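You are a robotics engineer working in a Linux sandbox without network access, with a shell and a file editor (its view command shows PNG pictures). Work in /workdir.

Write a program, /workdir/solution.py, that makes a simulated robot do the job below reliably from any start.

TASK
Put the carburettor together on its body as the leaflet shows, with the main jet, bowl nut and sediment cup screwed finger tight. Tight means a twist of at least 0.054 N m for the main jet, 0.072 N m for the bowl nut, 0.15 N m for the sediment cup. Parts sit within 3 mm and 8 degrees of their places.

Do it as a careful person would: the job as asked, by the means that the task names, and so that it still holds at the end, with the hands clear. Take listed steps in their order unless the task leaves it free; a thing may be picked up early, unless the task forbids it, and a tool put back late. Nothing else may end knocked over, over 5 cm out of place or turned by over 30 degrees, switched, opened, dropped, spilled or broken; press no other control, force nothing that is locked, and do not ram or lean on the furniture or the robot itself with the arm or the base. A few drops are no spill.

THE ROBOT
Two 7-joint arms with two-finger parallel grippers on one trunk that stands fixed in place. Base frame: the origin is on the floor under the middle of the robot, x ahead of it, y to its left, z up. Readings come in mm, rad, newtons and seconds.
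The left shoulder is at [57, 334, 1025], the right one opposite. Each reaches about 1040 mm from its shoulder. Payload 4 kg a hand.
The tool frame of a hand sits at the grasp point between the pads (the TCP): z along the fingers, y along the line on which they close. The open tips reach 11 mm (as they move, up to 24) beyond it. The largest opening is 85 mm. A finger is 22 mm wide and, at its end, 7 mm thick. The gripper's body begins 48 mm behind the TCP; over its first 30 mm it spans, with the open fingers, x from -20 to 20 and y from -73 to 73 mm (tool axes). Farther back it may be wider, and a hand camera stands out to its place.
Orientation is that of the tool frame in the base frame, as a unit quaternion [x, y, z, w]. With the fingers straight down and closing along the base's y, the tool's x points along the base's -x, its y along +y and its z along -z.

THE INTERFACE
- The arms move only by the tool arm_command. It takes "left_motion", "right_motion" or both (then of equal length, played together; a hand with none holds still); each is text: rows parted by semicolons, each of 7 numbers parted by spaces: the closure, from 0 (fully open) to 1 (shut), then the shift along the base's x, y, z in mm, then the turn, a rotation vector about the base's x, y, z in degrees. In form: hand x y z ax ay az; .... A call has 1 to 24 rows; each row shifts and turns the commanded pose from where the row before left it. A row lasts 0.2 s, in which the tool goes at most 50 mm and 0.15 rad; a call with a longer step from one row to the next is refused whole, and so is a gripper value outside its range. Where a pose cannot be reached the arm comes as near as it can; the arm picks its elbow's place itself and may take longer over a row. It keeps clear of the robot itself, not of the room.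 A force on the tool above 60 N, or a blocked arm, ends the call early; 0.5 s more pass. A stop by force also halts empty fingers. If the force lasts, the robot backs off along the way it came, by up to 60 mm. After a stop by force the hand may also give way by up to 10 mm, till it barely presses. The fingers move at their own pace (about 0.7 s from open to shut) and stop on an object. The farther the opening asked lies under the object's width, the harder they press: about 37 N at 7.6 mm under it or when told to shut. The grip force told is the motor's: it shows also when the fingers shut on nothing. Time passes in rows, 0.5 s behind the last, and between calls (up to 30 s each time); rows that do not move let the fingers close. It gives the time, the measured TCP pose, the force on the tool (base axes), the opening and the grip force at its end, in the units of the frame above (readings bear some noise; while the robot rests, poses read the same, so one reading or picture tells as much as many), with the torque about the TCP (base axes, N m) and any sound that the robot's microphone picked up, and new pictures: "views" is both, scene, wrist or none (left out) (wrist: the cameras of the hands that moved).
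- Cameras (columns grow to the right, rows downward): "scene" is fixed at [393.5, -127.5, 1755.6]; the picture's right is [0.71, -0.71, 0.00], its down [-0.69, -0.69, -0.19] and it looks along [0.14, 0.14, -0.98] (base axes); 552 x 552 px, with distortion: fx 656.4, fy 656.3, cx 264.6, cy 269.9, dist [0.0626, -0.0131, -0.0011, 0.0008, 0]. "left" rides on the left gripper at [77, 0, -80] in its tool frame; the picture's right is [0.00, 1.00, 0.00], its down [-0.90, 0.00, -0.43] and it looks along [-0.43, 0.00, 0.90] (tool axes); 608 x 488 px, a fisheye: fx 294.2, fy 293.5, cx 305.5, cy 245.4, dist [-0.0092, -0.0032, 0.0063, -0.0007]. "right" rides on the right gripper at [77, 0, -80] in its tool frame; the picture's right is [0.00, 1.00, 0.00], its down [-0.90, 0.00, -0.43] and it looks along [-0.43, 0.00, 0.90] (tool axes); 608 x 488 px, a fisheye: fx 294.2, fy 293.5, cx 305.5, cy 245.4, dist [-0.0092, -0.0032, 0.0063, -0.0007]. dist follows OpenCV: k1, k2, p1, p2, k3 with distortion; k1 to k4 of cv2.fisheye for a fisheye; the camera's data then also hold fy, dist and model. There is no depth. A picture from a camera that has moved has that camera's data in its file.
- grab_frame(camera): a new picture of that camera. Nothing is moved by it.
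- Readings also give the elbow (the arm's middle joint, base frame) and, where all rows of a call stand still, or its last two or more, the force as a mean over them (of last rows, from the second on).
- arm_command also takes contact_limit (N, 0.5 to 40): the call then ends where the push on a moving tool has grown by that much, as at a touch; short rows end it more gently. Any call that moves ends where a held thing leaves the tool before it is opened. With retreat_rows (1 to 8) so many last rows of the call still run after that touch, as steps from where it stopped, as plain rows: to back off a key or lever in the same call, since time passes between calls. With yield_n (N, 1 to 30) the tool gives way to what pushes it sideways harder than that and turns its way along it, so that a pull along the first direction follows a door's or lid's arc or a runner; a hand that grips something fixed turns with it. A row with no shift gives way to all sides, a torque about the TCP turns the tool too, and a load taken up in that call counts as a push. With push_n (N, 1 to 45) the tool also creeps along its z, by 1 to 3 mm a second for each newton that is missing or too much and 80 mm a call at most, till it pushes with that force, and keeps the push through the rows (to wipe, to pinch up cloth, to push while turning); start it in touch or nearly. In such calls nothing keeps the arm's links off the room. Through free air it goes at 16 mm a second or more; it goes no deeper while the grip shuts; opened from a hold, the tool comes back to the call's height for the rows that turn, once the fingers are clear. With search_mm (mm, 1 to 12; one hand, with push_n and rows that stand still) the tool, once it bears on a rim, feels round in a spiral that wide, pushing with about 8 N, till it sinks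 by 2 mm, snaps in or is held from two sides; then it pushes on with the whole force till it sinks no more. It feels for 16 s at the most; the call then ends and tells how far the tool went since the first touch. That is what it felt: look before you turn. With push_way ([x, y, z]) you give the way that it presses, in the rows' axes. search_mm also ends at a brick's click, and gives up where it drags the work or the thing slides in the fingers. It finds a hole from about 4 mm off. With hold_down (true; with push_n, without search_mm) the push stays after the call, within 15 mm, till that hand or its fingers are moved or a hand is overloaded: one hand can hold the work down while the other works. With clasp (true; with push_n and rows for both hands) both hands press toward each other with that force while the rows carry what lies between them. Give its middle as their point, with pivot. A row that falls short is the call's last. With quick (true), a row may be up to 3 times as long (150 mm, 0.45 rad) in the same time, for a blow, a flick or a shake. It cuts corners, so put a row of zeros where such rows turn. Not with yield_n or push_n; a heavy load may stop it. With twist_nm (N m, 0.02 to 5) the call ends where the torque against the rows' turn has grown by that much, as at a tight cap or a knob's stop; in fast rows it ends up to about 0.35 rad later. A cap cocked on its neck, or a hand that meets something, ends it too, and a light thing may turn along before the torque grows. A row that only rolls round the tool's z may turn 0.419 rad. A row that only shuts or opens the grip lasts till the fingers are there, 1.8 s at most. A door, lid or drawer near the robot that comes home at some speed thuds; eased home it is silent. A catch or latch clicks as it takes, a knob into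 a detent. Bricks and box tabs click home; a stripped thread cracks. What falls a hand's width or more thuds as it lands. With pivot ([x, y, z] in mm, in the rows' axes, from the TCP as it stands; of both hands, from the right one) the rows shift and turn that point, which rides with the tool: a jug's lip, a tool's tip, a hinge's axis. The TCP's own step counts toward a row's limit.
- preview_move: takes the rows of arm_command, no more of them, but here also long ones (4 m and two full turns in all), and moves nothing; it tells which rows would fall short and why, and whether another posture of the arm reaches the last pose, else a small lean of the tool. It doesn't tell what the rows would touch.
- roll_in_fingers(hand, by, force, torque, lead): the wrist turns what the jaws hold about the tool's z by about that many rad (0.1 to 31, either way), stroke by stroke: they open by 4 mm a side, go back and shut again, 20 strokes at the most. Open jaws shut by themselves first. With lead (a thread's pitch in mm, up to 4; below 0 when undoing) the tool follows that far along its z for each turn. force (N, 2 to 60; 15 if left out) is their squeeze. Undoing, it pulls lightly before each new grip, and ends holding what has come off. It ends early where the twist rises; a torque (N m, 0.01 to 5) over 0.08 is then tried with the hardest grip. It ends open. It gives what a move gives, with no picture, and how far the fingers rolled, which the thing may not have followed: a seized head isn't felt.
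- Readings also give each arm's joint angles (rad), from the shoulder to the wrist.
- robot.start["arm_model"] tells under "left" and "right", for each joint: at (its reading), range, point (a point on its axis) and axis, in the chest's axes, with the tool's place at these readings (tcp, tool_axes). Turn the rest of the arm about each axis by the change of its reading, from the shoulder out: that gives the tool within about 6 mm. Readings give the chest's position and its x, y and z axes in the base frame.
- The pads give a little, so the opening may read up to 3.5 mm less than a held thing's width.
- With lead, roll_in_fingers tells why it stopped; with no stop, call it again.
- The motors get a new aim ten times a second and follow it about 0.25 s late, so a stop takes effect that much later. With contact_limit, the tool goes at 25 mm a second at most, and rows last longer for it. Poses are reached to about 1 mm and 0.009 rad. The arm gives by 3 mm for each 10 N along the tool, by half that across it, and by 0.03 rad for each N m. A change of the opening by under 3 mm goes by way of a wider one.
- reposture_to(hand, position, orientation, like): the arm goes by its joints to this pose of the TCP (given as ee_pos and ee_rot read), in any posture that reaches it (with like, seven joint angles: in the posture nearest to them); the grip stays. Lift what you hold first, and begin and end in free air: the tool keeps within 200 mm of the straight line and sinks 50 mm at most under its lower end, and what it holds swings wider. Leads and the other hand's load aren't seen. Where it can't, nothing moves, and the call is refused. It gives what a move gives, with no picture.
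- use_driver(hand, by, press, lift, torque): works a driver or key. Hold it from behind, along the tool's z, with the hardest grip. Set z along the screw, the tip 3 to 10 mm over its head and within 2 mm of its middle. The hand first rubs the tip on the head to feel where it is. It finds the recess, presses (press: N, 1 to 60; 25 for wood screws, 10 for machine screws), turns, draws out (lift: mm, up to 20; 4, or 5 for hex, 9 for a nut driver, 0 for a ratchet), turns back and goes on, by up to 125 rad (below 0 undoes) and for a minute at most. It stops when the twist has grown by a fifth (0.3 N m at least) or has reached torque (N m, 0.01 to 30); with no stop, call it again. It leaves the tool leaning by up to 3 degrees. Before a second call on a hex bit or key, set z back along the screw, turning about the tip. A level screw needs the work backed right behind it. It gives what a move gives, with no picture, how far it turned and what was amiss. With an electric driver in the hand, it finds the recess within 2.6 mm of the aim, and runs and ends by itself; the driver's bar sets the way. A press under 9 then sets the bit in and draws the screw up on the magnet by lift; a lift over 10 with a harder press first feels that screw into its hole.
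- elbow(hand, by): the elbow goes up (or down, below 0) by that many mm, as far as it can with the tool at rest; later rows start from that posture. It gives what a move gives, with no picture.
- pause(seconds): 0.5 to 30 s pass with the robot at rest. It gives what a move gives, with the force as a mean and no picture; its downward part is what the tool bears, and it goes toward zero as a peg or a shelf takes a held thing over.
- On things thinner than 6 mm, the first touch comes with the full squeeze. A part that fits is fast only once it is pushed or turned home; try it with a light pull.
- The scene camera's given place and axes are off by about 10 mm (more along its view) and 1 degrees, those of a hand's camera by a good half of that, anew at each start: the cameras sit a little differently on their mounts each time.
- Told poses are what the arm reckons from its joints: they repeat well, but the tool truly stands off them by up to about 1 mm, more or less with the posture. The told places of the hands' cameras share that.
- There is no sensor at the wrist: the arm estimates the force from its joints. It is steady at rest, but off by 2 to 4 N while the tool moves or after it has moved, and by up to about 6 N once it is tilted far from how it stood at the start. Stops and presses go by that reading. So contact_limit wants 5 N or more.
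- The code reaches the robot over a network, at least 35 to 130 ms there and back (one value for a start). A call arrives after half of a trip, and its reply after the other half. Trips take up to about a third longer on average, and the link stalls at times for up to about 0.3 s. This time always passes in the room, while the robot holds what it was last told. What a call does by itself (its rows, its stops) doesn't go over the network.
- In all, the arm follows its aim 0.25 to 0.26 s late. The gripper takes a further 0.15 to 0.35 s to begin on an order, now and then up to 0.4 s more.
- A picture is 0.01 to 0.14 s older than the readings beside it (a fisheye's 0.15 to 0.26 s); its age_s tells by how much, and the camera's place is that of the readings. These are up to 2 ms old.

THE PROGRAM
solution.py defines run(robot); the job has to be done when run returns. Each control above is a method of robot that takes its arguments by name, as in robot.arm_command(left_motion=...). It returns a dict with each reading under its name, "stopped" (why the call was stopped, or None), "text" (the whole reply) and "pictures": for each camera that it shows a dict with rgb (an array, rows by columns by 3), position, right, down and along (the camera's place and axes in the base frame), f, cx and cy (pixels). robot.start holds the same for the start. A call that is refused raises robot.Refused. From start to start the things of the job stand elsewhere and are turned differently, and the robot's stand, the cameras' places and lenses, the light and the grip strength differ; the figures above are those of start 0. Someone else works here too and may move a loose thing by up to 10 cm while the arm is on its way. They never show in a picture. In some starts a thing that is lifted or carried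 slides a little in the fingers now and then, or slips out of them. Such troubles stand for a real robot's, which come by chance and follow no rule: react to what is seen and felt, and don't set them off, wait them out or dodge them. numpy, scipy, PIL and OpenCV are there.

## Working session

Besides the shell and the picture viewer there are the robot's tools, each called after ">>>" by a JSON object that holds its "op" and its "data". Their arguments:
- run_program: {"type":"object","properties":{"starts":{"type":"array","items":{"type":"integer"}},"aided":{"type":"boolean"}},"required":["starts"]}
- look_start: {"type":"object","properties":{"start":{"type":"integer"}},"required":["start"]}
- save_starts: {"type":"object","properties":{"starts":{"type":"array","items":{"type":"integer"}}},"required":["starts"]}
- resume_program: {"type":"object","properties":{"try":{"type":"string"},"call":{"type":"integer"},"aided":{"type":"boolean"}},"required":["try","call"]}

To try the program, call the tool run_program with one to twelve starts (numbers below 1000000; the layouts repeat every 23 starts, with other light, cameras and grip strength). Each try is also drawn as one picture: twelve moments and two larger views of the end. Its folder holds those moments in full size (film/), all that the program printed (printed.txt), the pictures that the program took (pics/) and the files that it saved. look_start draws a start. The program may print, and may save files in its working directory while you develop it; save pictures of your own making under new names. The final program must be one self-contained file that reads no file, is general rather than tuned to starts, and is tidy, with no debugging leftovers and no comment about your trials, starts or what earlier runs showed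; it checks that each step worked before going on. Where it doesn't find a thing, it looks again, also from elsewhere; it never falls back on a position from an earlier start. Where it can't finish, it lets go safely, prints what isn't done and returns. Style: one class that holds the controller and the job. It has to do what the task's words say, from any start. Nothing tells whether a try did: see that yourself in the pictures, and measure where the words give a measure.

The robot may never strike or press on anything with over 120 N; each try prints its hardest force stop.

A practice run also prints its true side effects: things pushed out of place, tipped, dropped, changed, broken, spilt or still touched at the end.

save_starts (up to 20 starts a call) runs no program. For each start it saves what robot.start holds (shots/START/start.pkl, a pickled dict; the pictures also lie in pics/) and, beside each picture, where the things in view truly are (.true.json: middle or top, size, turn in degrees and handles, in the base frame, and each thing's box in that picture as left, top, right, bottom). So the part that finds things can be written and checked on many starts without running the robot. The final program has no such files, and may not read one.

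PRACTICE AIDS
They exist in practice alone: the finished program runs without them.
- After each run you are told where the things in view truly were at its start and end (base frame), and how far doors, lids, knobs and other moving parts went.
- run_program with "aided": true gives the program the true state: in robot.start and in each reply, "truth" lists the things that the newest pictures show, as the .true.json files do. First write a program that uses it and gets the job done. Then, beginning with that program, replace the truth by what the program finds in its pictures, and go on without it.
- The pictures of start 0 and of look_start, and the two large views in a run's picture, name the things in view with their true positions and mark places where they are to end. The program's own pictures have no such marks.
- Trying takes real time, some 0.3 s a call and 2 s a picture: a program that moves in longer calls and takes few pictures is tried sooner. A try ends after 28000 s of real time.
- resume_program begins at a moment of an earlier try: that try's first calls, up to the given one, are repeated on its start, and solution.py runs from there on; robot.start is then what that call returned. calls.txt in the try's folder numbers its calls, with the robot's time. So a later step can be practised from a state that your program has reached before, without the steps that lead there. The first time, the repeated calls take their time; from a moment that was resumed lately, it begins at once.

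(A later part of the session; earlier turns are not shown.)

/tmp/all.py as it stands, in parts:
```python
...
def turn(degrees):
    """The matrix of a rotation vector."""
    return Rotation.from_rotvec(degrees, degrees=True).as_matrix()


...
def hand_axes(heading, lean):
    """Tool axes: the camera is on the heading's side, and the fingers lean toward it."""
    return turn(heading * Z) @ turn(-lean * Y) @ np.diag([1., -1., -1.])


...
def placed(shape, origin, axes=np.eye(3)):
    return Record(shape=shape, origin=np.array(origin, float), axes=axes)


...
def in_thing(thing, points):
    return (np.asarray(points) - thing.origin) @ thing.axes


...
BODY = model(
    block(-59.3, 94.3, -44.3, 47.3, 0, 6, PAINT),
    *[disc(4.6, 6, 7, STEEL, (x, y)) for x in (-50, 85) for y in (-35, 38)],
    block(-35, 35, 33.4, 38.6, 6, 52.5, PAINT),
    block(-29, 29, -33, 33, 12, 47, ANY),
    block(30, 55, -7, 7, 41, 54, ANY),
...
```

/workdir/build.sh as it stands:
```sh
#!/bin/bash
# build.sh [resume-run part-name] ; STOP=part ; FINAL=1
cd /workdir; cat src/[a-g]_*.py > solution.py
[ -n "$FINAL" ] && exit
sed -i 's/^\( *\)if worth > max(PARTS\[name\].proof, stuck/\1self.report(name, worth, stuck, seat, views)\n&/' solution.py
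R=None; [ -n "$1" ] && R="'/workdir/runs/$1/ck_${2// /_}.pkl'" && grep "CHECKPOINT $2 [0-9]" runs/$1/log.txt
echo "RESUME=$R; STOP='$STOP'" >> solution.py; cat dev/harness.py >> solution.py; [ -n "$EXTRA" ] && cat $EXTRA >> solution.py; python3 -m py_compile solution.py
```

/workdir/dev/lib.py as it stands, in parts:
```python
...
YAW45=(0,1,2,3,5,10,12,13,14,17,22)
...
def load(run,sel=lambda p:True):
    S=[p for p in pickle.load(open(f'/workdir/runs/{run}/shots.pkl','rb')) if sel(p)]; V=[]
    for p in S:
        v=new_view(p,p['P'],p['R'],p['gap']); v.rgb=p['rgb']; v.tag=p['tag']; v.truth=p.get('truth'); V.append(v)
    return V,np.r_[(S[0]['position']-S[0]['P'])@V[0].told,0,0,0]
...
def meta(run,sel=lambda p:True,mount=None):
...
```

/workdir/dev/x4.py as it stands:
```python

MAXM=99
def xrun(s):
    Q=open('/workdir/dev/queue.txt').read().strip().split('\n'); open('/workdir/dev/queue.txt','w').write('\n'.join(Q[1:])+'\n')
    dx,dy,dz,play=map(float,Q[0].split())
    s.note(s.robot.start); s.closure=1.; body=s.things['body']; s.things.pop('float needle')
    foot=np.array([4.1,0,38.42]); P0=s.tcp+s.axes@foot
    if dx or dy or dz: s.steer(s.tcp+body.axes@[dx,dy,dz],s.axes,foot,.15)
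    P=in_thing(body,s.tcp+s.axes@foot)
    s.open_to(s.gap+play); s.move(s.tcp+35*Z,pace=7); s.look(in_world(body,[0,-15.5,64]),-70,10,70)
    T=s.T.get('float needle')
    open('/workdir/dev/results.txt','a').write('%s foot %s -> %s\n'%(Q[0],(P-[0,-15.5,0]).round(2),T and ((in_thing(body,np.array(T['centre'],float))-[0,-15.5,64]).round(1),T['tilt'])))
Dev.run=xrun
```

>>> {"op": "resume_program", "data": {"try": "046_start69", "call": 192, "aided": true}}

```text
start 69: the program ran to its end; ended at 423 s after 5 calls; force stops 0; side effects: none; picture: runs/047_start69/film.png
truly, at the start (base frame, mm): emulsion tube middle [422.0, 52.0, 750.0], turned -122.0 degrees; float needle middle [626.0, 99.0, 750.0], turned 8.0 degrees; float middle [588.0, 326.0, 748.0], turned 97.0 degrees; hinge pin middle [555.0, -14.0, 755.0], turned -43.0 degrees; bowl seal middle [727.0, -135.0, 759.0], turned -6.0 degrees; float bowl middle [642.0, -67.0, 755.0], turned 49.0 degrees; fibre washer middle [470.0, 152.0, 761.0], turned -45.0 degrees; fuel strainer middle [609.0, 23.0, 746.0], turned -43.0 degrees; cup seal middle [527.0, 96.0, 761.0], turned -45.0 degrees; main jet middle [554.0, -69.0, 754.0], turned -46.0 degrees; bowl nut middle [537.0, 186.0, 745.0], turned 21.0 degrees; sediment cup middle [846.0, -128.0, 756.0], turned 52.0 degrees; jet board middle [466.0, 119.0, 750.0], turned -45.0 degrees; notched rest middle [555.0, -14.0, 747.0], turned -43.0 degrees; seal board middle [727.0, -135.0, 749.0], turned -6.0 degrees
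truly, at the end (base frame, mm): float needle middle [668.0, 28.0, 810.0], turned 48.0 degrees; float middle [588.0, 326.0, 748.0], turned 97.0 degrees; hinge pin middle [555.0, -14.0, 755.0], turned -43.0 degrees; bowl seal middle [727.0, -135.0, 759.0], turned -6.0 degrees; float bowl middle [642.0, -67.0, 755.0], turned 49.0 degrees; fibre washer middle [470.0, 152.0, 761.0], turned -45.0 degrees; fuel strainer middle [609.0, 23.0, 746.0], turned -43.0 degrees; cup seal middle [527.0, 96.0, 761.0], turned -45.0 degrees; main jet middle [679.0, 35.0, 829.0], turned -45.0 degrees; bowl nut middle [537.0, 186.0, 745.0], turned 21.0 degrees; sediment cup middle [846.0, -128.0, 756.0], turned 52.0 degrees; notched rest middle [555.0, -14.0, 747.0], turned -43.0 degrees; carburettor leaflet middle [826.0, 163.0, 873.0], turned -44.0 degrees; seal board middle [727.0, -135.0, 749.0], turned -6.0 degrees; jet board middle [466.0, 119.0, 750.0], turned -45.0 degrees; door lever middle [357.0, 656.0, 1021.0], turned to -0.0 degrees (shut 0.0, open 40.0)
truly, parts that move: door lever turns from 0 (shut) to 40 (open) degrees: -0 at the start, -0 to -0 on the way, -0 at the end
```

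>>> {"op": "resume_program", "data": {"try": "046_start69", "call": 192, "aided": true}}

```text
start 69: the program ran to its end; ended at 426 s after 8 calls; force stops 0; side effects: none; picture: runs/048_start69/film.png
truly, at the start (base frame, mm): emulsion tube middle [422.0, 52.0, 750.0], turned -122.0 degrees; float needle middle [626.0, 99.0, 750.0], turned 8.0 degrees; float middle [588.0, 326.0, 748.0], turned 97.0 degrees; hinge pin middle [555.0, -14.0, 755.0], turned -43.0 degrees; bowl seal middle [727.0, -135.0, 759.0], turned -6.0 degrees; float bowl middle [642.0, -67.0, 755.0], turned 49.0 degrees; fibre washer middle [470.0, 152.0, 761.0], turned -45.0 degrees; fuel strainer middle [609.0, 23.0, 746.0], turned -43.0 degrees; cup seal middle [527.0, 96.0, 761.0], turned -45.0 degrees; main jet middle [554.0, -69.0, 754.0], turned -46.0 degrees; bowl nut middle [537.0, 186.0, 745.0], turned 21.0 degrees; sediment cup middle [846.0, -128.0, 756.0], turned 52.0 degrees; jet board middle [466.0, 119.0, 750.0], turned -45.0 degrees; notched rest middle [555.0, -14.0, 747.0], turned -43.0 degrees; seal board middle [727.0, -135.0, 749.0], turned -6.0 degrees
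truly, at the end (base frame, mm): float needle middle [668.0, 24.0, 804.0], turned 56.0 degrees; float middle [588.0, 326.0, 748.0], turned 97.0 degrees; hinge pin middle [555.0, -14.0, 755.0], turned -43.0 degrees; bowl seal middle [727.0, -135.0, 759.0], turned -6.0 degrees; float bowl middle [642.0, -67.0, 755.0], turned 49.0 degrees; fibre washer middle [470.0, 152.0, 761.0], turned -45.0 degrees; fuel strainer middle [609.0, 23.0, 746.0], turned -43.0 degrees; cup seal middle [527.0, 96.0, 761.0], turned -45.0 degrees; main jet middle [679.0, 35.0, 829.0], turned -45.0 degrees; bowl nut middle [537.0, 186.0, 745.0], turned 21.0 degrees; sediment cup middle [846.0, -128.0, 756.0], turned 52.0 degrees; notched rest middle [555.0, -14.0, 747.0], turned -43.0 degrees; carburettor leaflet middle [826.0, 163.0, 873.0], turned -44.0 degrees; seal board middle [727.0, -135.0, 749.0], turned -6.0 degrees; jet board middle [466.0, 119.0, 750.0], turned -45.0 degrees; door lever middle [357.0, 656.0, 1021.0], turned to -0.0 degrees (shut 0.0, open 40.0)
truly, parts that move: door lever turns from 0 (shut) to 40 (open) degrees: -0 at the start, -0 to -0 on the way, -0 at the end
```

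>>> {"op": "resume_program", "data": {"try": "046_start69", "call": 192, "aided": true}}

```text
start 69: the program ran to its end; ended at 427 s after 9 calls; force stops 0; side effects: none; picture: runs/049_start69/film.png
truly, at the start (base frame, mm): emulsion tube middle [422.0, 52.0, 750.0], turned -122.0 degrees; float needle middle [626.0, 99.0, 750.0], turned 8.0 degrees; float middle [588.0, 326.0, 748.0], turned 97.0 degrees; hinge pin middle [555.0, -14.0, 755.0], turned -43.0 degrees; bowl seal middle [727.0, -135.0, 759.0], turned -6.0 degrees; float bowl middle [642.0, -67.0, 755.0], turned 49.0 degrees; fibre washer middle [470.0, 152.0, 761.0], turned -45.0 degrees; fuel strainer middle [609.0, 23.0, 746.0], turned -43.0 degrees; cup seal middle [527.0, 96.0, 761.0], turned -45.0 degrees; main jet middle [554.0, -69.0, 754.0], turned -46.0 degrees; bowl nut middle [537.0, 186.0, 745.0], turned 21.0 degrees; sediment cup middle [846.0, -128.0, 756.0], turned 52.0 degrees; jet board middle [466.0, 119.0, 750.0], turned -45.0 degrees; notched rest middle [555.0, -14.0, 747.0], turned -43.0 degrees; seal board middle [727.0, -135.0, 749.0], turned -6.0 degrees
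truly, at the end (base frame, mm): float needle middle [601.0, -20.0, 743.0], turned 124.0 degrees; float middle [588.0, 326.0, 748.0], turned 97.0 degrees; hinge pin middle [555.0, -14.0, 755.0], turned -43.0 degrees; bowl seal middle [727.0, -135.0, 759.0], turned -6.0 degrees; float bowl middle [642.0, -67.0, 755.0], turned 49.0 degrees; fibre washer middle [470.0, 152.0, 761.0], turned -45.0 degrees; fuel strainer middle [609.0, 23.0, 746.0], turned -43.0 degrees; cup seal middle [527.0, 96.0, 761.0], turned -45.0 degrees; main jet middle [679.0, 35.0, 829.0], turned -45.0 degrees; bowl nut middle [537.0, 186.0, 745.0], turned 21.0 degrees; sediment cup middle [846.0, -128.0, 756.0], turned 52.0 degrees; notched rest middle [555.0, -14.0, 747.0], turned -43.0 degrees; carburettor leaflet middle [826.0, 163.0, 873.0], turned -44.0 degrees; seal board middle [727.0, -135.0, 749.0], turned -6.0 degrees; jet board middle [466.0, 119.0, 750.0], turned -45.0 degrees; door lever middle [357.0, 656.0, 1021.0], turned to -0.0 degrees (shut 0.0, open 40.0)
truly, parts that move: door lever turns from 0 (shut) to 40 (open) degrees: -0 at the start, -0 to -0 on the way, -0 at the end
```

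>>> {"op": "resume_program", "data": {"try": "046_start69", "call": 192, "aided": true}}

```text
start 69: the program ran to its end; ended at 430 s after 13 calls; force stops 0; side effects: none; picture: runs/050_start69/film.png
truly, at the start (base frame, mm): emulsion tube middle [422.0, 52.0, 750.0], turned -122.0 degrees; float needle middle [626.0, 99.0, 750.0], turned 8.0 degrees; float middle [588.0, 326.0, 748.0], turned 97.0 degrees; hinge pin middle [555.0, -14.0, 755.0], turned -43.0 degrees; bowl seal middle [727.0, -135.0, 759.0], turned -6.0 degrees; float bowl middle [642.0, -67.0, 755.0], turned 49.0 degrees; fibre washer middle [470.0, 152.0, 761.0], turned -45.0 degrees; fuel strainer middle [609.0, 23.0, 746.0], turned -43.0 degrees; cup seal middle [527.0, 96.0, 761.0], turned -45.0 degrees; main jet middle [554.0, -69.0, 754.0], turned -46.0 degrees; bowl nut middle [537.0, 186.0, 745.0], turned 21.0 degrees; sediment cup middle [846.0, -128.0, 756.0], turned 52.0 degrees; jet board middle [466.0, 119.0, 750.0], turned -45.0 degrees; notched rest middle [555.0, -14.0, 747.0], turned -43.0 degrees; seal board middle [727.0, -135.0, 749.0], turned -6.0 degrees
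truly, at the end (base frame, mm): float needle middle [667.0, 27.0, 810.0], turned 54.0 degrees; float middle [588.0, 326.0, 748.0], turned 97.0 degrees; hinge pin middle [555.0, -14.0, 755.0], turned -43.0 degrees; bowl seal middle [727.0, -135.0, 759.0], turned -6.0 degrees; float bowl middle [642.0, -67.0, 755.0], turned 49.0 degrees; fibre washer middle [470.0, 152.0, 761.0], turned -45.0 degrees; fuel strainer middle [609.0, 23.0, 746.0], turned -43.0 degrees; cup seal middle [527.0, 96.0, 761.0], turned -45.0 degrees; main jet middle [679.0, 35.0, 829.0], turned -45.0 degrees; bowl nut middle [537.0, 186.0, 745.0], turned 21.0 degrees; sediment cup middle [846.0, -128.0, 756.0], turned 52.0 degrees; notched rest middle [555.0, -14.0, 747.0], turned -43.0 degrees; carburettor leaflet middle [826.0, 163.0, 873.0], turned -44.0 degrees; seal board middle [727.0, -135.0, 749.0], turned -6.0 degrees; jet board middle [466.0, 119.0, 750.0], turned -45.0 degrees; door lever middle [357.0, 656.0, 1021.0], turned to -0.0 degrees (shut 0.0, open 40.0)
truly, parts that move: door lever turns from 0 (shut) to 40 (open) degrees: -0 at the start, -0 to -0 on the way, -0 at the end
```

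>>> {"op": "resume_program", "data": {"try": "046_start69", "call": 192, "aided": true}}

```text
start 69: the program ran to its end; ended at 425 s after 7 calls; force stops 0; side effects: none; picture: runs/051_start69/film.png
truly, at the start (base frame, mm): emulsion tube middle [422.0, 52.0, 750.0], turned -122.0 degrees; float needle middle [626.0, 99.0, 750.0], turned 8.0 degrees; float middle [588.0, 326.0, 748.0], turned 97.0 degrees; hinge pin middle [555.0, -14.0, 755.0], turned -43.0 degrees; bowl seal middle [727.0, -135.0, 759.0], turned -6.0 degrees; float bowl middle [642.0, -67.0, 755.0], turned 49.0 degrees; fibre washer middle [470.0, 152.0, 761.0], turned -45.0 degrees; fuel strainer middle [609.0, 23.0, 746.0], turned -43.0 degrees; cup seal middle [527.0, 96.0, 761.0], turned -45.0 degrees; main jet middle [554.0, -69.0, 754.0], turned -46.0 degrees; bowl nut middle [537.0, 186.0, 745.0], turned 21.0 degrees; sediment cup middle [846.0, -128.0, 756.0], turned 52.0 degrees; jet board middle [466.0, 119.0, 750.0], turned -45.0 degrees; notched rest middle [555.0, -14.0, 747.0], turned -43.0 degrees; seal board middle [727.0, -135.0, 749.0], turned -6.0 degrees
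truly, at the end (base frame, mm): float needle middle [668.0, 24.0, 804.0], turned 56.0 degrees; float middle [588.0, 326.0, 748.0], turned 97.0 degrees; hinge pin middle [555.0, -14.0, 755.0], turned -43.0 degrees; bowl seal middle [727.0, -135.0, 759.0], turned -6.0 degrees; float bowl middle [642.0, -67.0, 755.0], turned 49.0 degrees; fibre washer middle [470.0, 152.0, 761.0], turned -45.0 degrees; fuel strainer middle [609.0, 23.0, 746.0], turned -43.0 degrees; cup seal middle [527.0, 96.0, 761.0], turned -45.0 degrees; main jet middle [679.0, 35.0, 829.0], turned -45.0 degrees; bowl nut middle [537.0, 186.0, 745.0], turned 21.0 degrees; sediment cup middle [846.0, -128.0, 756.0], turned 52.0 degrees; notched rest middle [555.0, -14.0, 747.0], turned -43.0 degrees; carburettor leaflet middle [826.0, 163.0, 873.0], turned -44.0 degrees; seal board middle [727.0, -135.0, 749.0], turned -6.0 degrees; jet board middle [466.0, 119.0, 750.0], turned -45.0 degrees; door lever middle [357.0, 656.0, 1021.0], turned to -0.0 degrees (shut 0.0, open 40.0)
truly, parts that move: door lever turns from 0 (shut) to 40 (open) degrees: -0 at the start, -0 to -0 on the way, -0 at the end
```

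```bash
cd /workdir; cat dev/results.txt
```

```text
0 0 0 4 foot [-0.02  0.04 69.72] -> (array([-2.4,  2.8,  6.2]), 34)
0 -0.6 0 4 foot [ 0.02 -0.51 69.45] -> (array([ 0.4, -0. ,  0.2]), 5)
0 -1.2 0 4 foot [ 0.05 -1.24 69.71] -> (array([-15.8, -78.5, -60.8]), 90)
0 -1.8 0 4 foot [ 0.05 -1.78 70.15] -> (array([-2.4,  1.4,  6.2]), 28)
0 0.6 0 4 foot [ 0.06  0.65 70.11] -> (array([ 0.4, -0. ,  0.2]), 0)
```

```bash
cd /workdir; sed -i 's/dx,dy,dz,play=map/dx,dy,dz,play,pre=map/; s/^    s.open_to(s.gap+play); /    if pre: s.open_to(pre)\n    g=(s.gap,s.state["right_finger_force"]); s.open_to(5.6+play); g+=(s.gap,); /; s/%s foot %s -> %s\\n.%(Q\[0\],/%s %s foot %s -> %s\\n'"'"'%(Q[0],g,/' dev/x4.py; printf '0.5 0 0 4 0\n-0.5 0 0 4 0\n0 0 0 0.8 0\n0 0 0 1 3.4\n1 0 0 4 0\n' > dev/queue.txt; EXTRA=dev/x4.py ./build.sh 046_start69 "float needle"; tail -7 dev/x4.py
```

```text
CHECKPOINT float needle 141 cpu 113 real 913
    if dx or dy or dz: s.steer(s.tcp+body.axes@[dx,dy,dz],s.axes,foot,.15)
    P=in_thing(body,s.tcp+s.axes@foot)
    if pre: s.open_to(pre)
    g=(s.gap,s.state["right_finger_force"]); s.open_to(5.6+play); g+=(s.gap,); s.move(s.tcp+35*Z,pace=7); s.look(in_world(body,[0,-15.5,64]),-70,10,70)
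    T=s.T.get('float needle')
    open('/workdir/dev/results.txt','a').write('%s %s foot %s -> %s\n'%(Q[0],g,(P-[0,-15.5,0]).round(2),T and ((in_thing(body,np.array(T['centre'],float))-[0,-15.5,64]).round(1),T['tilt'])))
Dev.run=xrun
```

>>> {"op": "resume_program", "data": {"try": "046_start69", "call": 192, "aided": true}}

```text
start 69: the program ran to its end; ended at 425 s after 7 calls; force stops 0; side effects: none; picture: runs/052_start69/film.png
truly, at the start (base frame, mm): emulsion tube middle [422.0, 52.0, 750.0], turned -122.0 degrees; float needle middle [626.0, 99.0, 750.0], turned 8.0 degrees; float middle [588.0, 326.0, 748.0], turned 97.0 degrees; hinge pin middle [555.0, -14.0, 755.0], turned -43.0 degrees; bowl seal middle [727.0, -135.0, 759.0], turned -6.0 degrees; float bowl middle [642.0, -67.0, 755.0], turned 49.0 degrees; fibre washer middle [470.0, 152.0, 761.0], turned -45.0 degrees; fuel strainer middle [609.0, 23.0, 746.0], turned -43.0 degrees; cup seal middle [527.0, 96.0, 761.0], turned -45.0 degrees; main jet middle [554.0, -69.0, 754.0], turned -46.0 degrees; bowl nut middle [537.0, 186.0, 745.0], turned 21.0 degrees; sediment cup middle [846.0, -128.0, 756.0], turned 52.0 degrees; jet board middle [466.0, 119.0, 750.0], turned -45.0 degrees; notched rest middle [555.0, -14.0, 747.0], turned -43.0 degrees; seal board middle [727.0, -135.0, 749.0], turned -6.0 degrees
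truly, at the end (base frame, mm): float needle middle [665.0, 33.0, 806.0], turned -3.0 degrees; float middle [588.0, 326.0, 748.0], turned 97.0 degrees; hinge pin middle [555.0, -14.0, 755.0], turned -43.0 degrees; bowl seal middle [727.0, -135.0, 759.0], turned -6.0 degrees; float bowl middle [642.0, -67.0, 755.0], turned 49.0 degrees; fibre washer middle [470.0, 152.0, 761.0], turned -45.0 degrees; fuel strainer middle [609.0, 23.0, 746.0], turned -43.0 degrees; cup seal middle [527.0, 96.0, 761.0], turned -45.0 degrees; main jet middle [679.0, 35.0, 829.0], turned -45.0 degrees; bowl nut middle [537.0, 186.0, 745.0], turned 21.0 degrees; sediment cup middle [846.0, -128.0, 756.0], turned 52.0 degrees; notched rest middle [555.0, -14.0, 747.0], turned -43.0 degrees; carburettor leaflet middle [826.0, 163.0, 873.0], turned -44.0 degrees; seal board middle [727.0, -135.0, 749.0], turned -6.0 degrees; jet board middle [466.0, 119.0, 750.0], turned -45.0 degrees; door lever middle [357.0, 656.0, 1021.0], turned to -0.0 degrees (shut 0.0, open 40.0)
truly, parts that move: door lever turns from 0 (shut) to 40 (open) degrees: -0 at the start, -0 to -0 on the way, -0 at the end
```

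>>> {"op": "resume_program", "data": {"try": "046_start69", "call": 192, "aided": true}}

```text
start 69: the program ran to its end; ended at 430 s after 13 calls; force stops 0; side effects: none; picture: runs/053_start69/film.png
truly, at the start (base frame, mm): emulsion tube middle [422.0, 52.0, 750.0], turned -122.0 degrees; float needle middle [626.0, 99.0, 750.0], turned 8.0 degrees; float middle [588.0, 326.0, 748.0], turned 97.0 degrees; hinge pin middle [555.0, -14.0, 755.0], turned -43.0 degrees; bowl seal middle [727.0, -135.0, 759.0], turned -6.0 degrees; float bowl middle [642.0, -67.0, 755.0], turned 49.0 degrees; fibre washer middle [470.0, 152.0, 761.0], turned -45.0 degrees; fuel strainer middle [609.0, 23.0, 746.0], turned -43.0 degrees; cup seal middle [527.0, 96.0, 761.0], turned -45.0 degrees; main jet middle [554.0, -69.0, 754.0], turned -46.0 degrees; bowl nut middle [537.0, 186.0, 745.0], turned 21.0 degrees; sediment cup middle [846.0, -128.0, 756.0], turned 52.0 degrees; jet board middle [466.0, 119.0, 750.0], turned -45.0 degrees; notched rest middle [555.0, -14.0, 747.0], turned -43.0 degrees; seal board middle [727.0, -135.0, 749.0], turned -6.0 degrees
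truly, at the end (base frame, mm): float needle middle [670.0, 26.0, 810.0], turned 59.0 degrees; float middle [588.0, 326.0, 748.0], turned 97.0 degrees; hinge pin middle [555.0, -14.0, 755.0], turned -43.0 degrees; bowl seal middle [727.0, -135.0, 759.0], turned -6.0 degrees; float bowl middle [642.0, -67.0, 755.0], turned 49.0 degrees; fibre washer middle [470.0, 152.0, 761.0], turned -45.0 degrees; fuel strainer middle [609.0, 23.0, 746.0], turned -43.0 degrees; cup seal middle [527.0, 96.0, 761.0], turned -45.0 degrees; main jet middle [679.0, 35.0, 829.0], turned -45.0 degrees; bowl nut middle [537.0, 186.0, 745.0], turned 21.0 degrees; sediment cup middle [846.0, -128.0, 756.0], turned 52.0 degrees; notched rest middle [555.0, -14.0, 747.0], turned -43.0 degrees; carburettor leaflet middle [826.0, 163.0, 873.0], turned -44.0 degrees; seal board middle [727.0, -135.0, 749.0], turned -6.0 degrees; jet board middle [466.0, 119.0, 750.0], turned -45.0 degrees; door lever middle [357.0, 656.0, 1021.0], turned to -0.0 degrees (shut 0.0, open 40.0)
truly, parts that move: door lever turns from 0 (shut) to 40 (open) degrees: -0 at the start, -0 to -0 on the way, -0 at the end
```

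>>> {"op": "resume_program", "data": {"try": "046_start69", "call": 192, "aided": true}}

```text
start 69: the program ran to its end; ended at 423 s after 5 calls; force stops 0; side effects: none; picture: runs/054_start69/film.png
truly, at the start (base frame, mm): emulsion tube middle [422.0, 52.0, 750.0], turned -122.0 degrees; float needle middle [626.0, 99.0, 750.0], turned 8.0 degrees; float middle [588.0, 326.0, 748.0], turned 97.0 degrees; hinge pin middle [555.0, -14.0, 755.0], turned -43.0 degrees; bowl seal middle [727.0, -135.0, 759.0], turned -6.0 degrees; float bowl middle [642.0, -67.0, 755.0], turned 49.0 degrees; fibre washer middle [470.0, 152.0, 761.0], turned -45.0 degrees; fuel strainer middle [609.0, 23.0, 746.0], turned -43.0 degrees; cup seal middle [527.0, 96.0, 761.0], turned -45.0 degrees; main jet middle [554.0, -69.0, 754.0], turned -46.0 degrees; bowl nut middle [537.0, 186.0, 745.0], turned 21.0 degrees; sediment cup middle [846.0, -128.0, 756.0], turned 52.0 degrees; jet board middle [466.0, 119.0, 750.0], turned -45.0 degrees; notched rest middle [555.0, -14.0, 747.0], turned -43.0 degrees; seal board middle [727.0, -135.0, 749.0], turned -6.0 degrees
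truly, at the end (base frame, mm): float needle middle [668.0, 24.0, 804.0], turned 62.0 degrees; float middle [588.0, 326.0, 748.0], turned 97.0 degrees; hinge pin middle [555.0, -14.0, 755.0], turned -43.0 degrees; bowl seal middle [727.0, -135.0, 759.0], turned -6.0 degrees; float bowl middle [642.0, -67.0, 755.0], turned 49.0 degrees; fibre washer middle [470.0, 152.0, 761.0], turned -45.0 degrees; fuel strainer middle [609.0, 23.0, 746.0], turned -43.0 degrees; cup seal middle [527.0, 96.0, 761.0], turned -45.0 degrees; main jet middle [679.0, 35.0, 829.0], turned -45.0 degrees; bowl nut middle [537.0, 186.0, 745.0], turned 21.0 degrees; sediment cup middle [846.0, -128.0, 756.0], turned 52.0 degrees; notched rest middle [555.0, -14.0, 747.0], turned -43.0 degrees; carburettor leaflet middle [826.0, 163.0, 873.0], turned -44.0 degrees; seal board middle [727.0, -135.0, 749.0], turned -6.0 degrees; jet board middle [466.0, 119.0, 750.0], turned -45.0 degrees; door lever middle [357.0, 656.0, 1021.0], turned to -0.0 degrees (shut 0.0, open 40.0)
truly, parts that move: door lever turns from 0 (shut) to 40 (open) degrees: -0 at the start, -0 to -0 on the way, -0 at the end
```

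>>> {"op": "resume_program", "data": {"try": "046_start69", "call": 192, "aided": true}}

```text
start 69: the program ran to its end; ended at 425 s after 6 calls; force stops 0; side effects: none; picture: runs/055_start69/film.png
truly, at the start (base frame, mm): emulsion tube middle [422.0, 52.0, 750.0], turned -122.0 degrees; float needle middle [626.0, 99.0, 750.0], turned 8.0 degrees; float middle [588.0, 326.0, 748.0], turned 97.0 degrees; hinge pin middle [555.0, -14.0, 755.0], turned -43.0 degrees; bowl seal middle [727.0, -135.0, 759.0], turned -6.0 degrees; float bowl middle [642.0, -67.0, 755.0], turned 49.0 degrees; fibre washer middle [470.0, 152.0, 761.0], turned -45.0 degrees; fuel strainer middle [609.0, 23.0, 746.0], turned -43.0 degrees; cup seal middle [527.0, 96.0, 761.0], turned -45.0 degrees; main jet middle [554.0, -69.0, 754.0], turned -46.0 degrees; bowl nut middle [537.0, 186.0, 745.0], turned 21.0 degrees; sediment cup middle [846.0, -128.0, 756.0], turned 52.0 degrees; jet board middle [466.0, 119.0, 750.0], turned -45.0 degrees; notched rest middle [555.0, -14.0, 747.0], turned -43.0 degrees; seal board middle [727.0, -135.0, 749.0], turned -6.0 degrees
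truly, at the end (base frame, mm): float needle middle [668.0, 24.0, 804.0], turned 56.0 degrees; float middle [588.0, 326.0, 748.0], turned 97.0 degrees; hinge pin middle [555.0, -14.0, 755.0], turned -43.0 degrees; bowl seal middle [727.0, -135.0, 759.0], turned -6.0 degrees; float bowl middle [642.0, -67.0, 755.0], turned 49.0 degrees; fibre washer middle [470.0, 152.0, 761.0], turned -45.0 degrees; fuel strainer middle [609.0, 23.0, 746.0], turned -43.0 degrees; cup seal middle [527.0, 96.0, 761.0], turned -45.0 degrees; main jet middle [679.0, 35.0, 829.0], turned -45.0 degrees; bowl nut middle [537.0, 186.0, 745.0], turned 21.0 degrees; sediment cup middle [846.0, -128.0, 756.0], turned 52.0 degrees; notched rest middle [555.0, -14.0, 747.0], turned -43.0 degrees; carburettor leaflet middle [826.0, 163.0, 873.0], turned -44.0 degrees; seal board middle [727.0, -135.0, 749.0], turned -6.0 degrees; jet board middle [466.0, 119.0, 750.0], turned -45.0 degrees; door lever middle [357.0, 656.0, 1021.0], turned to -0.0 degrees (shut 0.0, open 40.0)
truly, parts that move: door lever turns from 0 (shut) to 40 (open) degrees: -0 at the start, -0 to -0 on the way, -0 at the end
```

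>>> {"op": "resume_program", "data": {"try": "046_start69", "call": 192, "aided": true}}

```text
start 69: the program ran to its end; ended at 430 s after 13 calls; force stops 0; side effects: none; picture: runs/056_start69/film.png
truly, at the start (base frame, mm): emulsion tube middle [422.0, 52.0, 750.0], turned -122.0 degrees; float needle middle [626.0, 99.0, 750.0], turned 8.0 degrees; float middle [588.0, 326.0, 748.0], turned 97.0 degrees; hinge pin middle [555.0, -14.0, 755.0], turned -43.0 degrees; bowl seal middle [727.0, -135.0, 759.0], turned -6.0 degrees; float bowl middle [642.0, -67.0, 755.0], turned 49.0 degrees; fibre washer middle [470.0, 152.0, 761.0], turned -45.0 degrees; fuel strainer middle [609.0, 23.0, 746.0], turned -43.0 degrees; cup seal middle [527.0, 96.0, 761.0], turned -45.0 degrees; main jet middle [554.0, -69.0, 754.0], turned -46.0 degrees; bowl nut middle [537.0, 186.0, 745.0], turned 21.0 degrees; sediment cup middle [846.0, -128.0, 756.0], turned 52.0 degrees; jet board middle [466.0, 119.0, 750.0], turned -45.0 degrees; notched rest middle [555.0, -14.0, 747.0], turned -43.0 degrees; seal board middle [727.0, -135.0, 749.0], turned -6.0 degrees
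truly, at the end (base frame, mm): float needle middle [668.0, 28.0, 810.0], turned 52.0 degrees; float middle [588.0, 326.0, 748.0], turned 97.0 degrees; hinge pin middle [555.0, -14.0, 755.0], turned -43.0 degrees; bowl seal middle [727.0, -135.0, 759.0], turned -6.0 degrees; float bowl middle [642.0, -67.0, 755.0], turned 49.0 degrees; fibre washer middle [470.0, 152.0, 761.0], turned -45.0 degrees; fuel strainer middle [609.0, 23.0, 746.0], turned -43.0 degrees; cup seal middle [527.0, 96.0, 761.0], turned -45.0 degrees; main jet middle [679.0, 35.0, 829.0], turned -45.0 degrees; bowl nut middle [537.0, 186.0, 745.0], turned 21.0 degrees; sediment cup middle [846.0, -128.0, 756.0], turned 52.0 degrees; notched rest middle [555.0, -14.0, 747.0], turned -43.0 degrees; carburettor leaflet middle [826.0, 163.0, 873.0], turned -44.0 degrees; seal board middle [727.0, -135.0, 749.0], turned -6.0 degrees; jet board middle [466.0, 119.0, 750.0], turned -45.0 degrees; door lever middle [357.0, 656.0, 1021.0], turned to -0.0 degrees (shut 0.0, open 40.0)
truly, parts that move: door lever turns from 0 (shut) to 40 (open) degrees: -0 at the start, -0 to -0 on the way, -0 at the end
```

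```bash
cd /workdir; cat dev/results.txt
```

```text
0 0 0 4 foot [-0.02  0.04 69.72] -> (array([-2.4,  2.8,  6.2]), 34)
0 -0.6 0 4 foot [ 0.02 -0.51 69.45] -> (array([ 0.4, -0. ,  0.2]), 5)
0 -1.2 0 4 foot [ 0.05 -1.24 69.71] -> (array([-15.8, -78.5, -60.8]), 90)
0 -1.8 0 4 foot [ 0.05 -1.78 70.15] -> (array([-2.4,  1.4,  6.2]), 28)
0 0.6 0 4 foot [ 0.06  0.65 70.11] -> (array([ 0.4, -0. ,  0.2]), 0)
0.5 0 0 4 0 (5.6, 34.5, 9.9) foot [ 0.55  0.06 69.54] -> (array([-8.1,  4.2,  2.2]), 113)
-0.5 0 0 4 0 (5.6, 34.9, 9.9) foot [-0.45  0.02 69.59] -> (array([0.4, 2.8, 6.2]), 24)
0 0 0 0.8 0 (5.6, 34.8, 7.3) foot [-0.02  0.04 69.72] -> (array([ 0.4, -0. ,  0.2]), 0)
0 0 0 1 3.4 (5.6, 9.5, 7.3) foot [-0.02  0.04 69.72] -> (array([ 0.4, -0. ,  0.2]), 0)
1 0 0 4 0 (5.6, 34.8, 9.9) foot [ 0.91 -0.03 69.64] -> (array([-2.4,  2.8,  6.2]), 30)
```

```bash
cd /workdir; sed -i 's/g+=(s.gap,); s.move/g+=(s.gap,s.state["right_finger_force"]); s.picture(); g+=(s.T.get("float needle",{}).get("centre"),); s.open_to(10); s.move/' dev/x4.py; printf '0.5 0 0 0.1 0\n-0.5 0 0 0.1 0\n0 -1.2 0 0.1 0\n1 0 0 0.1 0\n0 1.2 0 0.1 0\n' > dev/queue.txt; echo > dev/results.txt; EXTRA=dev/x4.py ./build.sh 046_start69 "float needle"
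```

```text
CHECKPOINT float needle 141 cpu 113 real 913
```

>>> {"op": "resume_program", "data": {"try": "046_start69", "call": 192, "aided": true}}

```text
start 69: the program ran to its end; ended at 428 s after 10 calls; force stops 0; side effects: none; picture: runs/057_start69/film.png
truly, at the start (base frame, mm): emulsion tube middle [422.0, 52.0, 750.0], turned -122.0 degrees; float needle middle [626.0, 99.0, 750.0], turned 8.0 degrees; float middle [588.0, 326.0, 748.0], turned 97.0 degrees; hinge pin middle [555.0, -14.0, 755.0], turned -43.0 degrees; bowl seal middle [727.0, -135.0, 759.0], turned -6.0 degrees; float bowl middle [642.0, -67.0, 755.0], turned 49.0 degrees; fibre washer middle [470.0, 152.0, 761.0], turned -45.0 degrees; fuel strainer middle [609.0, 23.0, 746.0], turned -43.0 degrees; cup seal middle [527.0, 96.0, 761.0], turned -45.0 degrees; main jet middle [554.0, -69.0, 754.0], turned -46.0 degrees; bowl nut middle [537.0, 186.0, 745.0], turned 21.0 degrees; sediment cup middle [846.0, -128.0, 756.0], turned 52.0 degrees; jet board middle [466.0, 119.0, 750.0], turned -45.0 degrees; notched rest middle [555.0, -14.0, 747.0], turned -43.0 degrees; seal board middle [727.0, -135.0, 749.0], turned -6.0 degrees
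truly, at the end (base frame, mm): float needle middle [665.0, 32.0, 806.0], turned -1.0 degrees; float middle [588.0, 326.0, 748.0], turned 97.0 degrees; hinge pin middle [555.0, -14.0, 755.0], turned -43.0 degrees; bowl seal middle [727.0, -135.0, 759.0], turned -6.0 degrees; float bowl middle [642.0, -67.0, 755.0], turned 49.0 degrees; fibre washer middle [470.0, 152.0, 761.0], turned -45.0 degrees; fuel strainer middle [609.0, 23.0, 746.0], turned -43.0 degrees; cup seal middle [527.0, 96.0, 761.0], turned -45.0 degrees; main jet middle [679.0, 35.0, 829.0], turned -45.0 degrees; bowl nut middle [537.0, 186.0, 745.0], turned 21.0 degrees; sediment cup middle [846.0, -128.0, 756.0], turned 52.0 degrees; notched rest middle [555.0, -14.0, 747.0], turned -43.0 degrees; carburettor leaflet middle [826.0, 163.0, 873.0], turned -44.0 degrees; seal board middle [727.0, -135.0, 749.0], turned -6.0 degrees; jet board middle [466.0, 119.0, 750.0], turned -45.0 degrees; door lever middle [357.0, 656.0, 1021.0], turned to -0.0 degrees (shut 0.0, open 40.0)
truly, parts that move: door lever turns from 0 (shut) to 40 (open) degrees: -0 at the start, -0 to -0 on the way, -0 at the end
```

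>>> {"op": "resume_program", "data": {"try": "046_start69", "call": 192, "aided": true}}

```text
start 69: the program ran to its end; ended at 433 s after 16 calls; force stops 0; side effects: none; picture: runs/058_start69/film.png
truly, at the start (base frame, mm): emulsion tube middle [422.0, 52.0, 750.0], turned -122.0 degrees; float needle middle [626.0, 99.0, 750.0], turned 8.0 degrees; float middle [588.0, 326.0, 748.0], turned 97.0 degrees; hinge pin middle [555.0, -14.0, 755.0], turned -43.0 degrees; bowl seal middle [727.0, -135.0, 759.0], turned -6.0 degrees; float bowl middle [642.0, -67.0, 755.0], turned 49.0 degrees; fibre washer middle [470.0, 152.0, 761.0], turned -45.0 degrees; fuel strainer middle [609.0, 23.0, 746.0], turned -43.0 degrees; cup seal middle [527.0, 96.0, 761.0], turned -45.0 degrees; main jet middle [554.0, -69.0, 754.0], turned -46.0 degrees; bowl nut middle [537.0, 186.0, 745.0], turned 21.0 degrees; sediment cup middle [846.0, -128.0, 756.0], turned 52.0 degrees; jet board middle [466.0, 119.0, 750.0], turned -45.0 degrees; notched rest middle [555.0, -14.0, 747.0], turned -43.0 degrees; seal board middle [727.0, -135.0, 749.0], turned -6.0 degrees
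truly, at the end (base frame, mm): float needle middle [670.0, 25.0, 810.0], turned 59.0 degrees; float middle [588.0, 326.0, 748.0], turned 97.0 degrees; hinge pin middle [555.0, -14.0, 755.0], turned -43.0 degrees; bowl seal middle [727.0, -135.0, 759.0], turned -6.0 degrees; float bowl middle [642.0, -67.0, 755.0], turned 49.0 degrees; fibre washer middle [470.0, 152.0, 761.0], turned -45.0 degrees; fuel strainer middle [609.0, 23.0, 746.0], turned -43.0 degrees; cup seal middle [527.0, 96.0, 761.0], turned -45.0 degrees; main jet middle [679.0, 35.0, 829.0], turned -45.0 degrees; bowl nut middle [537.0, 186.0, 745.0], turned 21.0 degrees; sediment cup middle [846.0, -128.0, 756.0], turned 52.0 degrees; notched rest middle [555.0, -14.0, 747.0], turned -43.0 degrees; carburettor leaflet middle [826.0, 163.0, 873.0], turned -44.0 degrees; seal board middle [727.0, -135.0, 749.0], turned -6.0 degrees; jet board middle [466.0, 119.0, 750.0], turned -45.0 degrees; door lever middle [357.0, 656.0, 1021.0], turned to -0.0 degrees (shut 0.0, open 40.0)
truly, parts that move: door lever turns from 0 (shut) to 40 (open) degrees: -0 at the start, -0 to -0 on the way, -0 at the end; light switch rocker turns from -7 (shut) to 7 (open) degrees: 7 at the start, 7 to 7 on the way, 7 at the end
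```

>>> {"op": "resume_program", "data": {"try": "046_start69", "call": 192, "aided": true}}

```text
start 69: the program ran to its end; ended at 430 s after 12 calls; force stops 0; side effects: none; picture: runs/059_start69/film.png
truly, at the start (base frame, mm): emulsion tube middle [422.0, 52.0, 750.0], turned -122.0 degrees; float needle middle [626.0, 99.0, 750.0], turned 8.0 degrees; float middle [588.0, 326.0, 748.0], turned 97.0 degrees; hinge pin middle [555.0, -14.0, 755.0], turned -43.0 degrees; bowl seal middle [727.0, -135.0, 759.0], turned -6.0 degrees; float bowl middle [642.0, -67.0, 755.0], turned 49.0 degrees; fibre washer middle [470.0, 152.0, 761.0], turned -45.0 degrees; fuel strainer middle [609.0, 23.0, 746.0], turned -43.0 degrees; cup seal middle [527.0, 96.0, 761.0], turned -45.0 degrees; main jet middle [554.0, -69.0, 754.0], turned -46.0 degrees; bowl nut middle [537.0, 186.0, 745.0], turned 21.0 degrees; sediment cup middle [846.0, -128.0, 756.0], turned 52.0 degrees; jet board middle [466.0, 119.0, 750.0], turned -45.0 degrees; notched rest middle [555.0, -14.0, 747.0], turned -43.0 degrees; seal board middle [727.0, -135.0, 749.0], turned -6.0 degrees
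truly, at the end (base frame, mm): float needle middle [663.0, 21.0, 808.0], turned 83.0 degrees; float middle [588.0, 326.0, 748.0], turned 97.0 degrees; hinge pin middle [555.0, -14.0, 755.0], turned -43.0 degrees; bowl seal middle [727.0, -135.0, 759.0], turned -6.0 degrees; float bowl middle [642.0, -67.0, 755.0], turned 49.0 degrees; fibre washer middle [470.0, 152.0, 761.0], turned -45.0 degrees; fuel strainer middle [609.0, 23.0, 746.0], turned -43.0 degrees; cup seal middle [527.0, 96.0, 761.0], turned -45.0 degrees; main jet middle [679.0, 35.0, 829.0], turned -45.0 degrees; bowl nut middle [537.0, 186.0, 745.0], turned 21.0 degrees; sediment cup middle [846.0, -128.0, 756.0], turned 52.0 degrees; notched rest middle [555.0, -14.0, 747.0], turned -43.0 degrees; carburettor leaflet middle [826.0, 163.0, 873.0], turned -44.0 degrees; seal board middle [727.0, -135.0, 749.0], turned -6.0 degrees; jet board middle [466.0, 119.0, 750.0], turned -45.0 degrees; door lever middle [357.0, 656.0, 1021.0], turned to -0.0 degrees (shut 0.0, open 40.0)
truly, parts that move: door lever turns from 0 (shut) to 40 (open) degrees: -0 at the start, -0 to -0 on the way, -0 at the end
```

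>>> {"op": "resume_program", "data": {"try": "046_start69", "call": 192, "aided": true}}

```text
start 69: the program ran to its end; ended at 435 s after 18 calls; force stops 0; side effects: none; picture: runs/060_start69/film.png
truly, at the start (base frame, mm): emulsion tube middle [422.0, 52.0, 750.0], turned -122.0 degrees; float needle middle [626.0, 99.0, 750.0], turned 8.0 degrees; float middle [588.0, 326.0, 748.0], turned 97.0 degrees; hinge pin middle [555.0, -14.0, 755.0], turned -43.0 degrees; bowl seal middle [727.0, -135.0, 759.0], turned -6.0 degrees; float bowl middle [642.0, -67.0, 755.0], turned 49.0 degrees; fibre washer middle [470.0, 152.0, 761.0], turned -45.0 degrees; fuel strainer middle [609.0, 23.0, 746.0], turned -43.0 degrees; cup seal middle [527.0, 96.0, 761.0], turned -45.0 degrees; main jet middle [554.0, -69.0, 754.0], turned -46.0 degrees; bowl nut middle [537.0, 186.0, 745.0], turned 21.0 degrees; sediment cup middle [846.0, -128.0, 756.0], turned 52.0 degrees; jet board middle [466.0, 119.0, 750.0], turned -45.0 degrees; notched rest middle [555.0, -14.0, 747.0], turned -43.0 degrees; seal board middle [727.0, -135.0, 749.0], turned -6.0 degrees
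truly, at the end (base frame, mm): float needle middle [667.0, 24.0, 804.0], turned 56.0 degrees; float middle [588.0, 326.0, 748.0], turned 97.0 degrees; hinge pin middle [555.0, -14.0, 755.0], turned -43.0 degrees; bowl seal middle [727.0, -135.0, 759.0], turned -6.0 degrees; float bowl middle [642.0, -67.0, 755.0], turned 49.0 degrees; fibre washer middle [470.0, 152.0, 761.0], turned -45.0 degrees; fuel strainer middle [609.0, 23.0, 746.0], turned -43.0 degrees; cup seal middle [527.0, 96.0, 761.0], turned -45.0 degrees; main jet middle [679.0, 35.0, 829.0], turned -45.0 degrees; bowl nut middle [537.0, 186.0, 745.0], turned 21.0 degrees; sediment cup middle [846.0, -128.0, 756.0], turned 52.0 degrees; notched rest middle [555.0, -14.0, 747.0], turned -43.0 degrees; carburettor leaflet middle [826.0, 163.0, 873.0], turned -44.0 degrees; seal board middle [727.0, -135.0, 749.0], turned -6.0 degrees; jet board middle [466.0, 119.0, 750.0], turned -45.0 degrees; door lever middle [357.0, 656.0, 1021.0], turned to -0.0 degrees (shut 0.0, open 40.0)
truly, parts that move: door lever turns from 0 (shut) to 40 (open) degrees: -0 at the start, -0 to -0 on the way, -0 at the end; light switch rocker turns from -7 (shut) to 7 (open) degrees: 7 at the start, 7 to 7 on the way, 7 at the end
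```

>>> {"op": "resume_program", "data": {"try": "046_start69", "call": 192, "aided": true}}

```text
start 69: the program ran to its end; ended at 432 s after 15 calls; force stops 0; side effects: none; picture: runs/061_start69/film.png
truly, at the start (base frame, mm): emulsion tube middle [422.0, 52.0, 750.0], turned -122.0 degrees; float needle middle [626.0, 99.0, 750.0], turned 8.0 degrees; float middle [588.0, 326.0, 748.0], turned 97.0 degrees; hinge pin middle [555.0, -14.0, 755.0], turned -43.0 degrees; bowl seal middle [727.0, -135.0, 759.0], turned -6.0 degrees; float bowl middle [642.0, -67.0, 755.0], turned 49.0 degrees; fibre washer middle [470.0, 152.0, 761.0], turned -45.0 degrees; fuel strainer middle [609.0, 23.0, 746.0], turned -43.0 degrees; cup seal middle [527.0, 96.0, 761.0], turned -45.0 degrees; main jet middle [554.0, -69.0, 754.0], turned -46.0 degrees; bowl nut middle [537.0, 186.0, 745.0], turned 21.0 degrees; sediment cup middle [846.0, -128.0, 756.0], turned 52.0 degrees; jet board middle [466.0, 119.0, 750.0], turned -45.0 degrees; notched rest middle [555.0, -14.0, 747.0], turned -43.0 degrees; seal board middle [727.0, -135.0, 749.0], turned -6.0 degrees
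truly, at the end (base frame, mm): float needle middle [668.0, 24.0, 804.0], turned 56.0 degrees; float middle [588.0, 326.0, 748.0], turned 97.0 degrees; hinge pin middle [555.0, -14.0, 755.0], turned -43.0 degrees; bowl seal middle [727.0, -135.0, 759.0], turned -6.0 degrees; float bowl middle [642.0, -67.0, 755.0], turned 49.0 degrees; fibre washer middle [470.0, 152.0, 761.0], turned -45.0 degrees; fuel strainer middle [609.0, 23.0, 746.0], turned -43.0 degrees; cup seal middle [527.0, 96.0, 761.0], turned -45.0 degrees; main jet middle [679.0, 35.0, 829.0], turned -45.0 degrees; bowl nut middle [537.0, 186.0, 745.0], turned 21.0 degrees; sediment cup middle [846.0, -128.0, 756.0], turned 52.0 degrees; notched rest middle [555.0, -14.0, 747.0], turned -43.0 degrees; carburettor leaflet middle [826.0, 163.0, 873.0], turned -44.0 degrees; seal board middle [727.0, -135.0, 749.0], turned -6.0 degrees; jet board middle [466.0, 119.0, 750.0], turned -45.0 degrees; door lever middle [357.0, 656.0, 1021.0], turned to -0.0 degrees (shut 0.0, open 40.0)
truly, parts that move: door lever turns from 0 (shut) to 40 (open) degrees: -0 at the start, -0 to -0 on the way, -0 at the end; light switch rocker turns from -7 (shut) to 7 (open) degrees: 7 at the start, 7 to 7 on the way, 7 at the end
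```

```bash
cd /workdir; cat dev/results.txt
```

```text
0.5 0 0 0.1 0 (5.6, 34.5, 5.3, 0.0, [665.0, 32.0, 806.0]) foot [ 0.55  0.06 69.54] -> (array([-7.4,  3.5,  2.2]), 115)
-0.5 0 0 0.1 0 (5.6, 34.9, 5.3, 0.0, [670.0, 25.0, 810.0]) foot [-0.45 -0.03 69.48] -> (array([1.1, 2.1, 6.2]), 21)
0 -1.2 0 0.1 0 (5.6, 34.8, 5.3, 0.1, [663.0, 21.0, 808.0]) foot [ 0.05 -1.24 69.71] -> (array([-1. , -5.7,  4.2]), 80)
1 0 0 0.1 0 (5.6, 34.9, 5.3, 0.1, [667.0, 24.0, 804.0]) foot [ 1.05 -0.03 69.74] -> (array([-0.3, -0.7,  0.2]), 6)
0 1.2 0 0.1 0 (5.6, 34.9, 5.3, 0.0, [668.0, 24.0, 804.0]) foot [ 0.12  1.27 69.32] -> (array([ 0.4, -0. ,  0.2]), 0)
```

```bash
cd /workdir; grep -h "SLID" runs/*/log.txt | cut -c1-110 | sort -k1,1 | awk '{print}' | grep -i "needle\|tube" | head -20; cd dev; cat > t1.py <<'EOF'
from lib import *
import re
rows=[]
for r in sorted(glob.glob('/workdir/runs/03[4-9]_*')+glob.glob('/workdir/runs/045_*')):
    try: M=pickle.load(open(r+'/meta.pkl','rb'))
    except: continue
    k=int(r.split('start')[1])%23
    for name,seat in ('float needle',[0,-15.5,0]),('emulsion tube',[0,0,0]):
        G=[p for p in M if p['part']==name and 'insert/see_grip' in p['stack'] and name in p['truth']]
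        if len(G)<2: continue
        G=G[-2:]; L=open(r+'/log.txt').read().split('\n')
        i=[j for j,l in enumerate(L) if l.startswith('   #%d '%(G[-1]['n']-1))][0]; last=None
        for l in L[i:]:
            m=re.match(r'   #\d+ \d+ \w+ \d+ (cl)? \[(.*?)\] \[(.*?)\] F .* g (\S+) (\S+)',l)
            if m:
                if float(m[5])<3: break
                last=np.array(m[2].split(),float),np.array(m[3].split(),float)
        P,R=last[0],hand_axes(*last[1])
        body=placed(BODY,*G[-1]['things']['body'])
        o=body.origin.copy(); o=np.array([678.8,np.sign(o[1])*35.36,740]) if k in YAW45 and abs(o[0]-679)<4 else np.r_[(o[:2]/5).round()*5,740]
        tb=placed(BODY,o,turn((-45 if k in YAW45 else -90)*Z))
        g=np.mean([(np.array(p['truth'][name]['centre'])-p['P'])@p['R'] for p in G],0)
        est=[p for p in M if p['n']>G[-1]['n']][0]; eg=G[-1]['grip'][0]
        true=in_thing(tb,P+R@(g+[0,0,10]))-seat
        rows.append((name,*true[:2],*(g-eg),*in_thing(tb,body.origin)))
        if name[0]=='f': print(r[14:],'true foot',true,'grip true-est',g-eg,'body est-true',in_thing(tb,body.origin))
for name in 'float needle','emulsion tube':
    A=np.array([x[1:] for x in rows if x[0]==name]); A=A[abs(A).max(1)<3]; print(name,len(A),'mean',A.mean(0),'sd',A.std(0))
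    print(np.corrcoef(A.T)[1].round(2))
EOF
python3 t1.py
```

```text
= SLID [ 2.75 -0.04 28.46] [0.3 0. ] float needle at [ 387.69 -454.41  841.44] tilt 0 | err [-1.3 -0.4  0.4] t
= SLID [ 3.49  0.12 31.45] [-15.4  -0. ] float needle at [668.8  -46.49 823.55] tilt 16 | err [ 0.8 -0.5 -2.5]
= SLID [ 3.6   0.15 39.26] [-1.7 -0. ] float needle at [667.33  24.2  814.72] tilt 1 | err [ -0.7  -0.8 -11.3]
= SLID [-0.43  0.05 29.57] [-21.6  -0.1] emulsion tube at [ 456.15 -105.17  833.87] tilt 20 | err [-0.9 -0.2 -Traceback (most recent call last):
  File "/workdir/dev/t1.py", line 28, in <module>
    A=np.array([x[1:] for x in rows if x[0]==name]); A=A[abs(A).max(1)<3]; print(name,len(A),'mean',A.mean(0),'sd',A.std(0))
                                                         ~~~~~~~~~~^^^
    return umr_maximum(a, axis, None, out, keepdims, initial, where)
numpy.exceptions.AxisError: axis 1 is out of bounds for array of dimension 1
```

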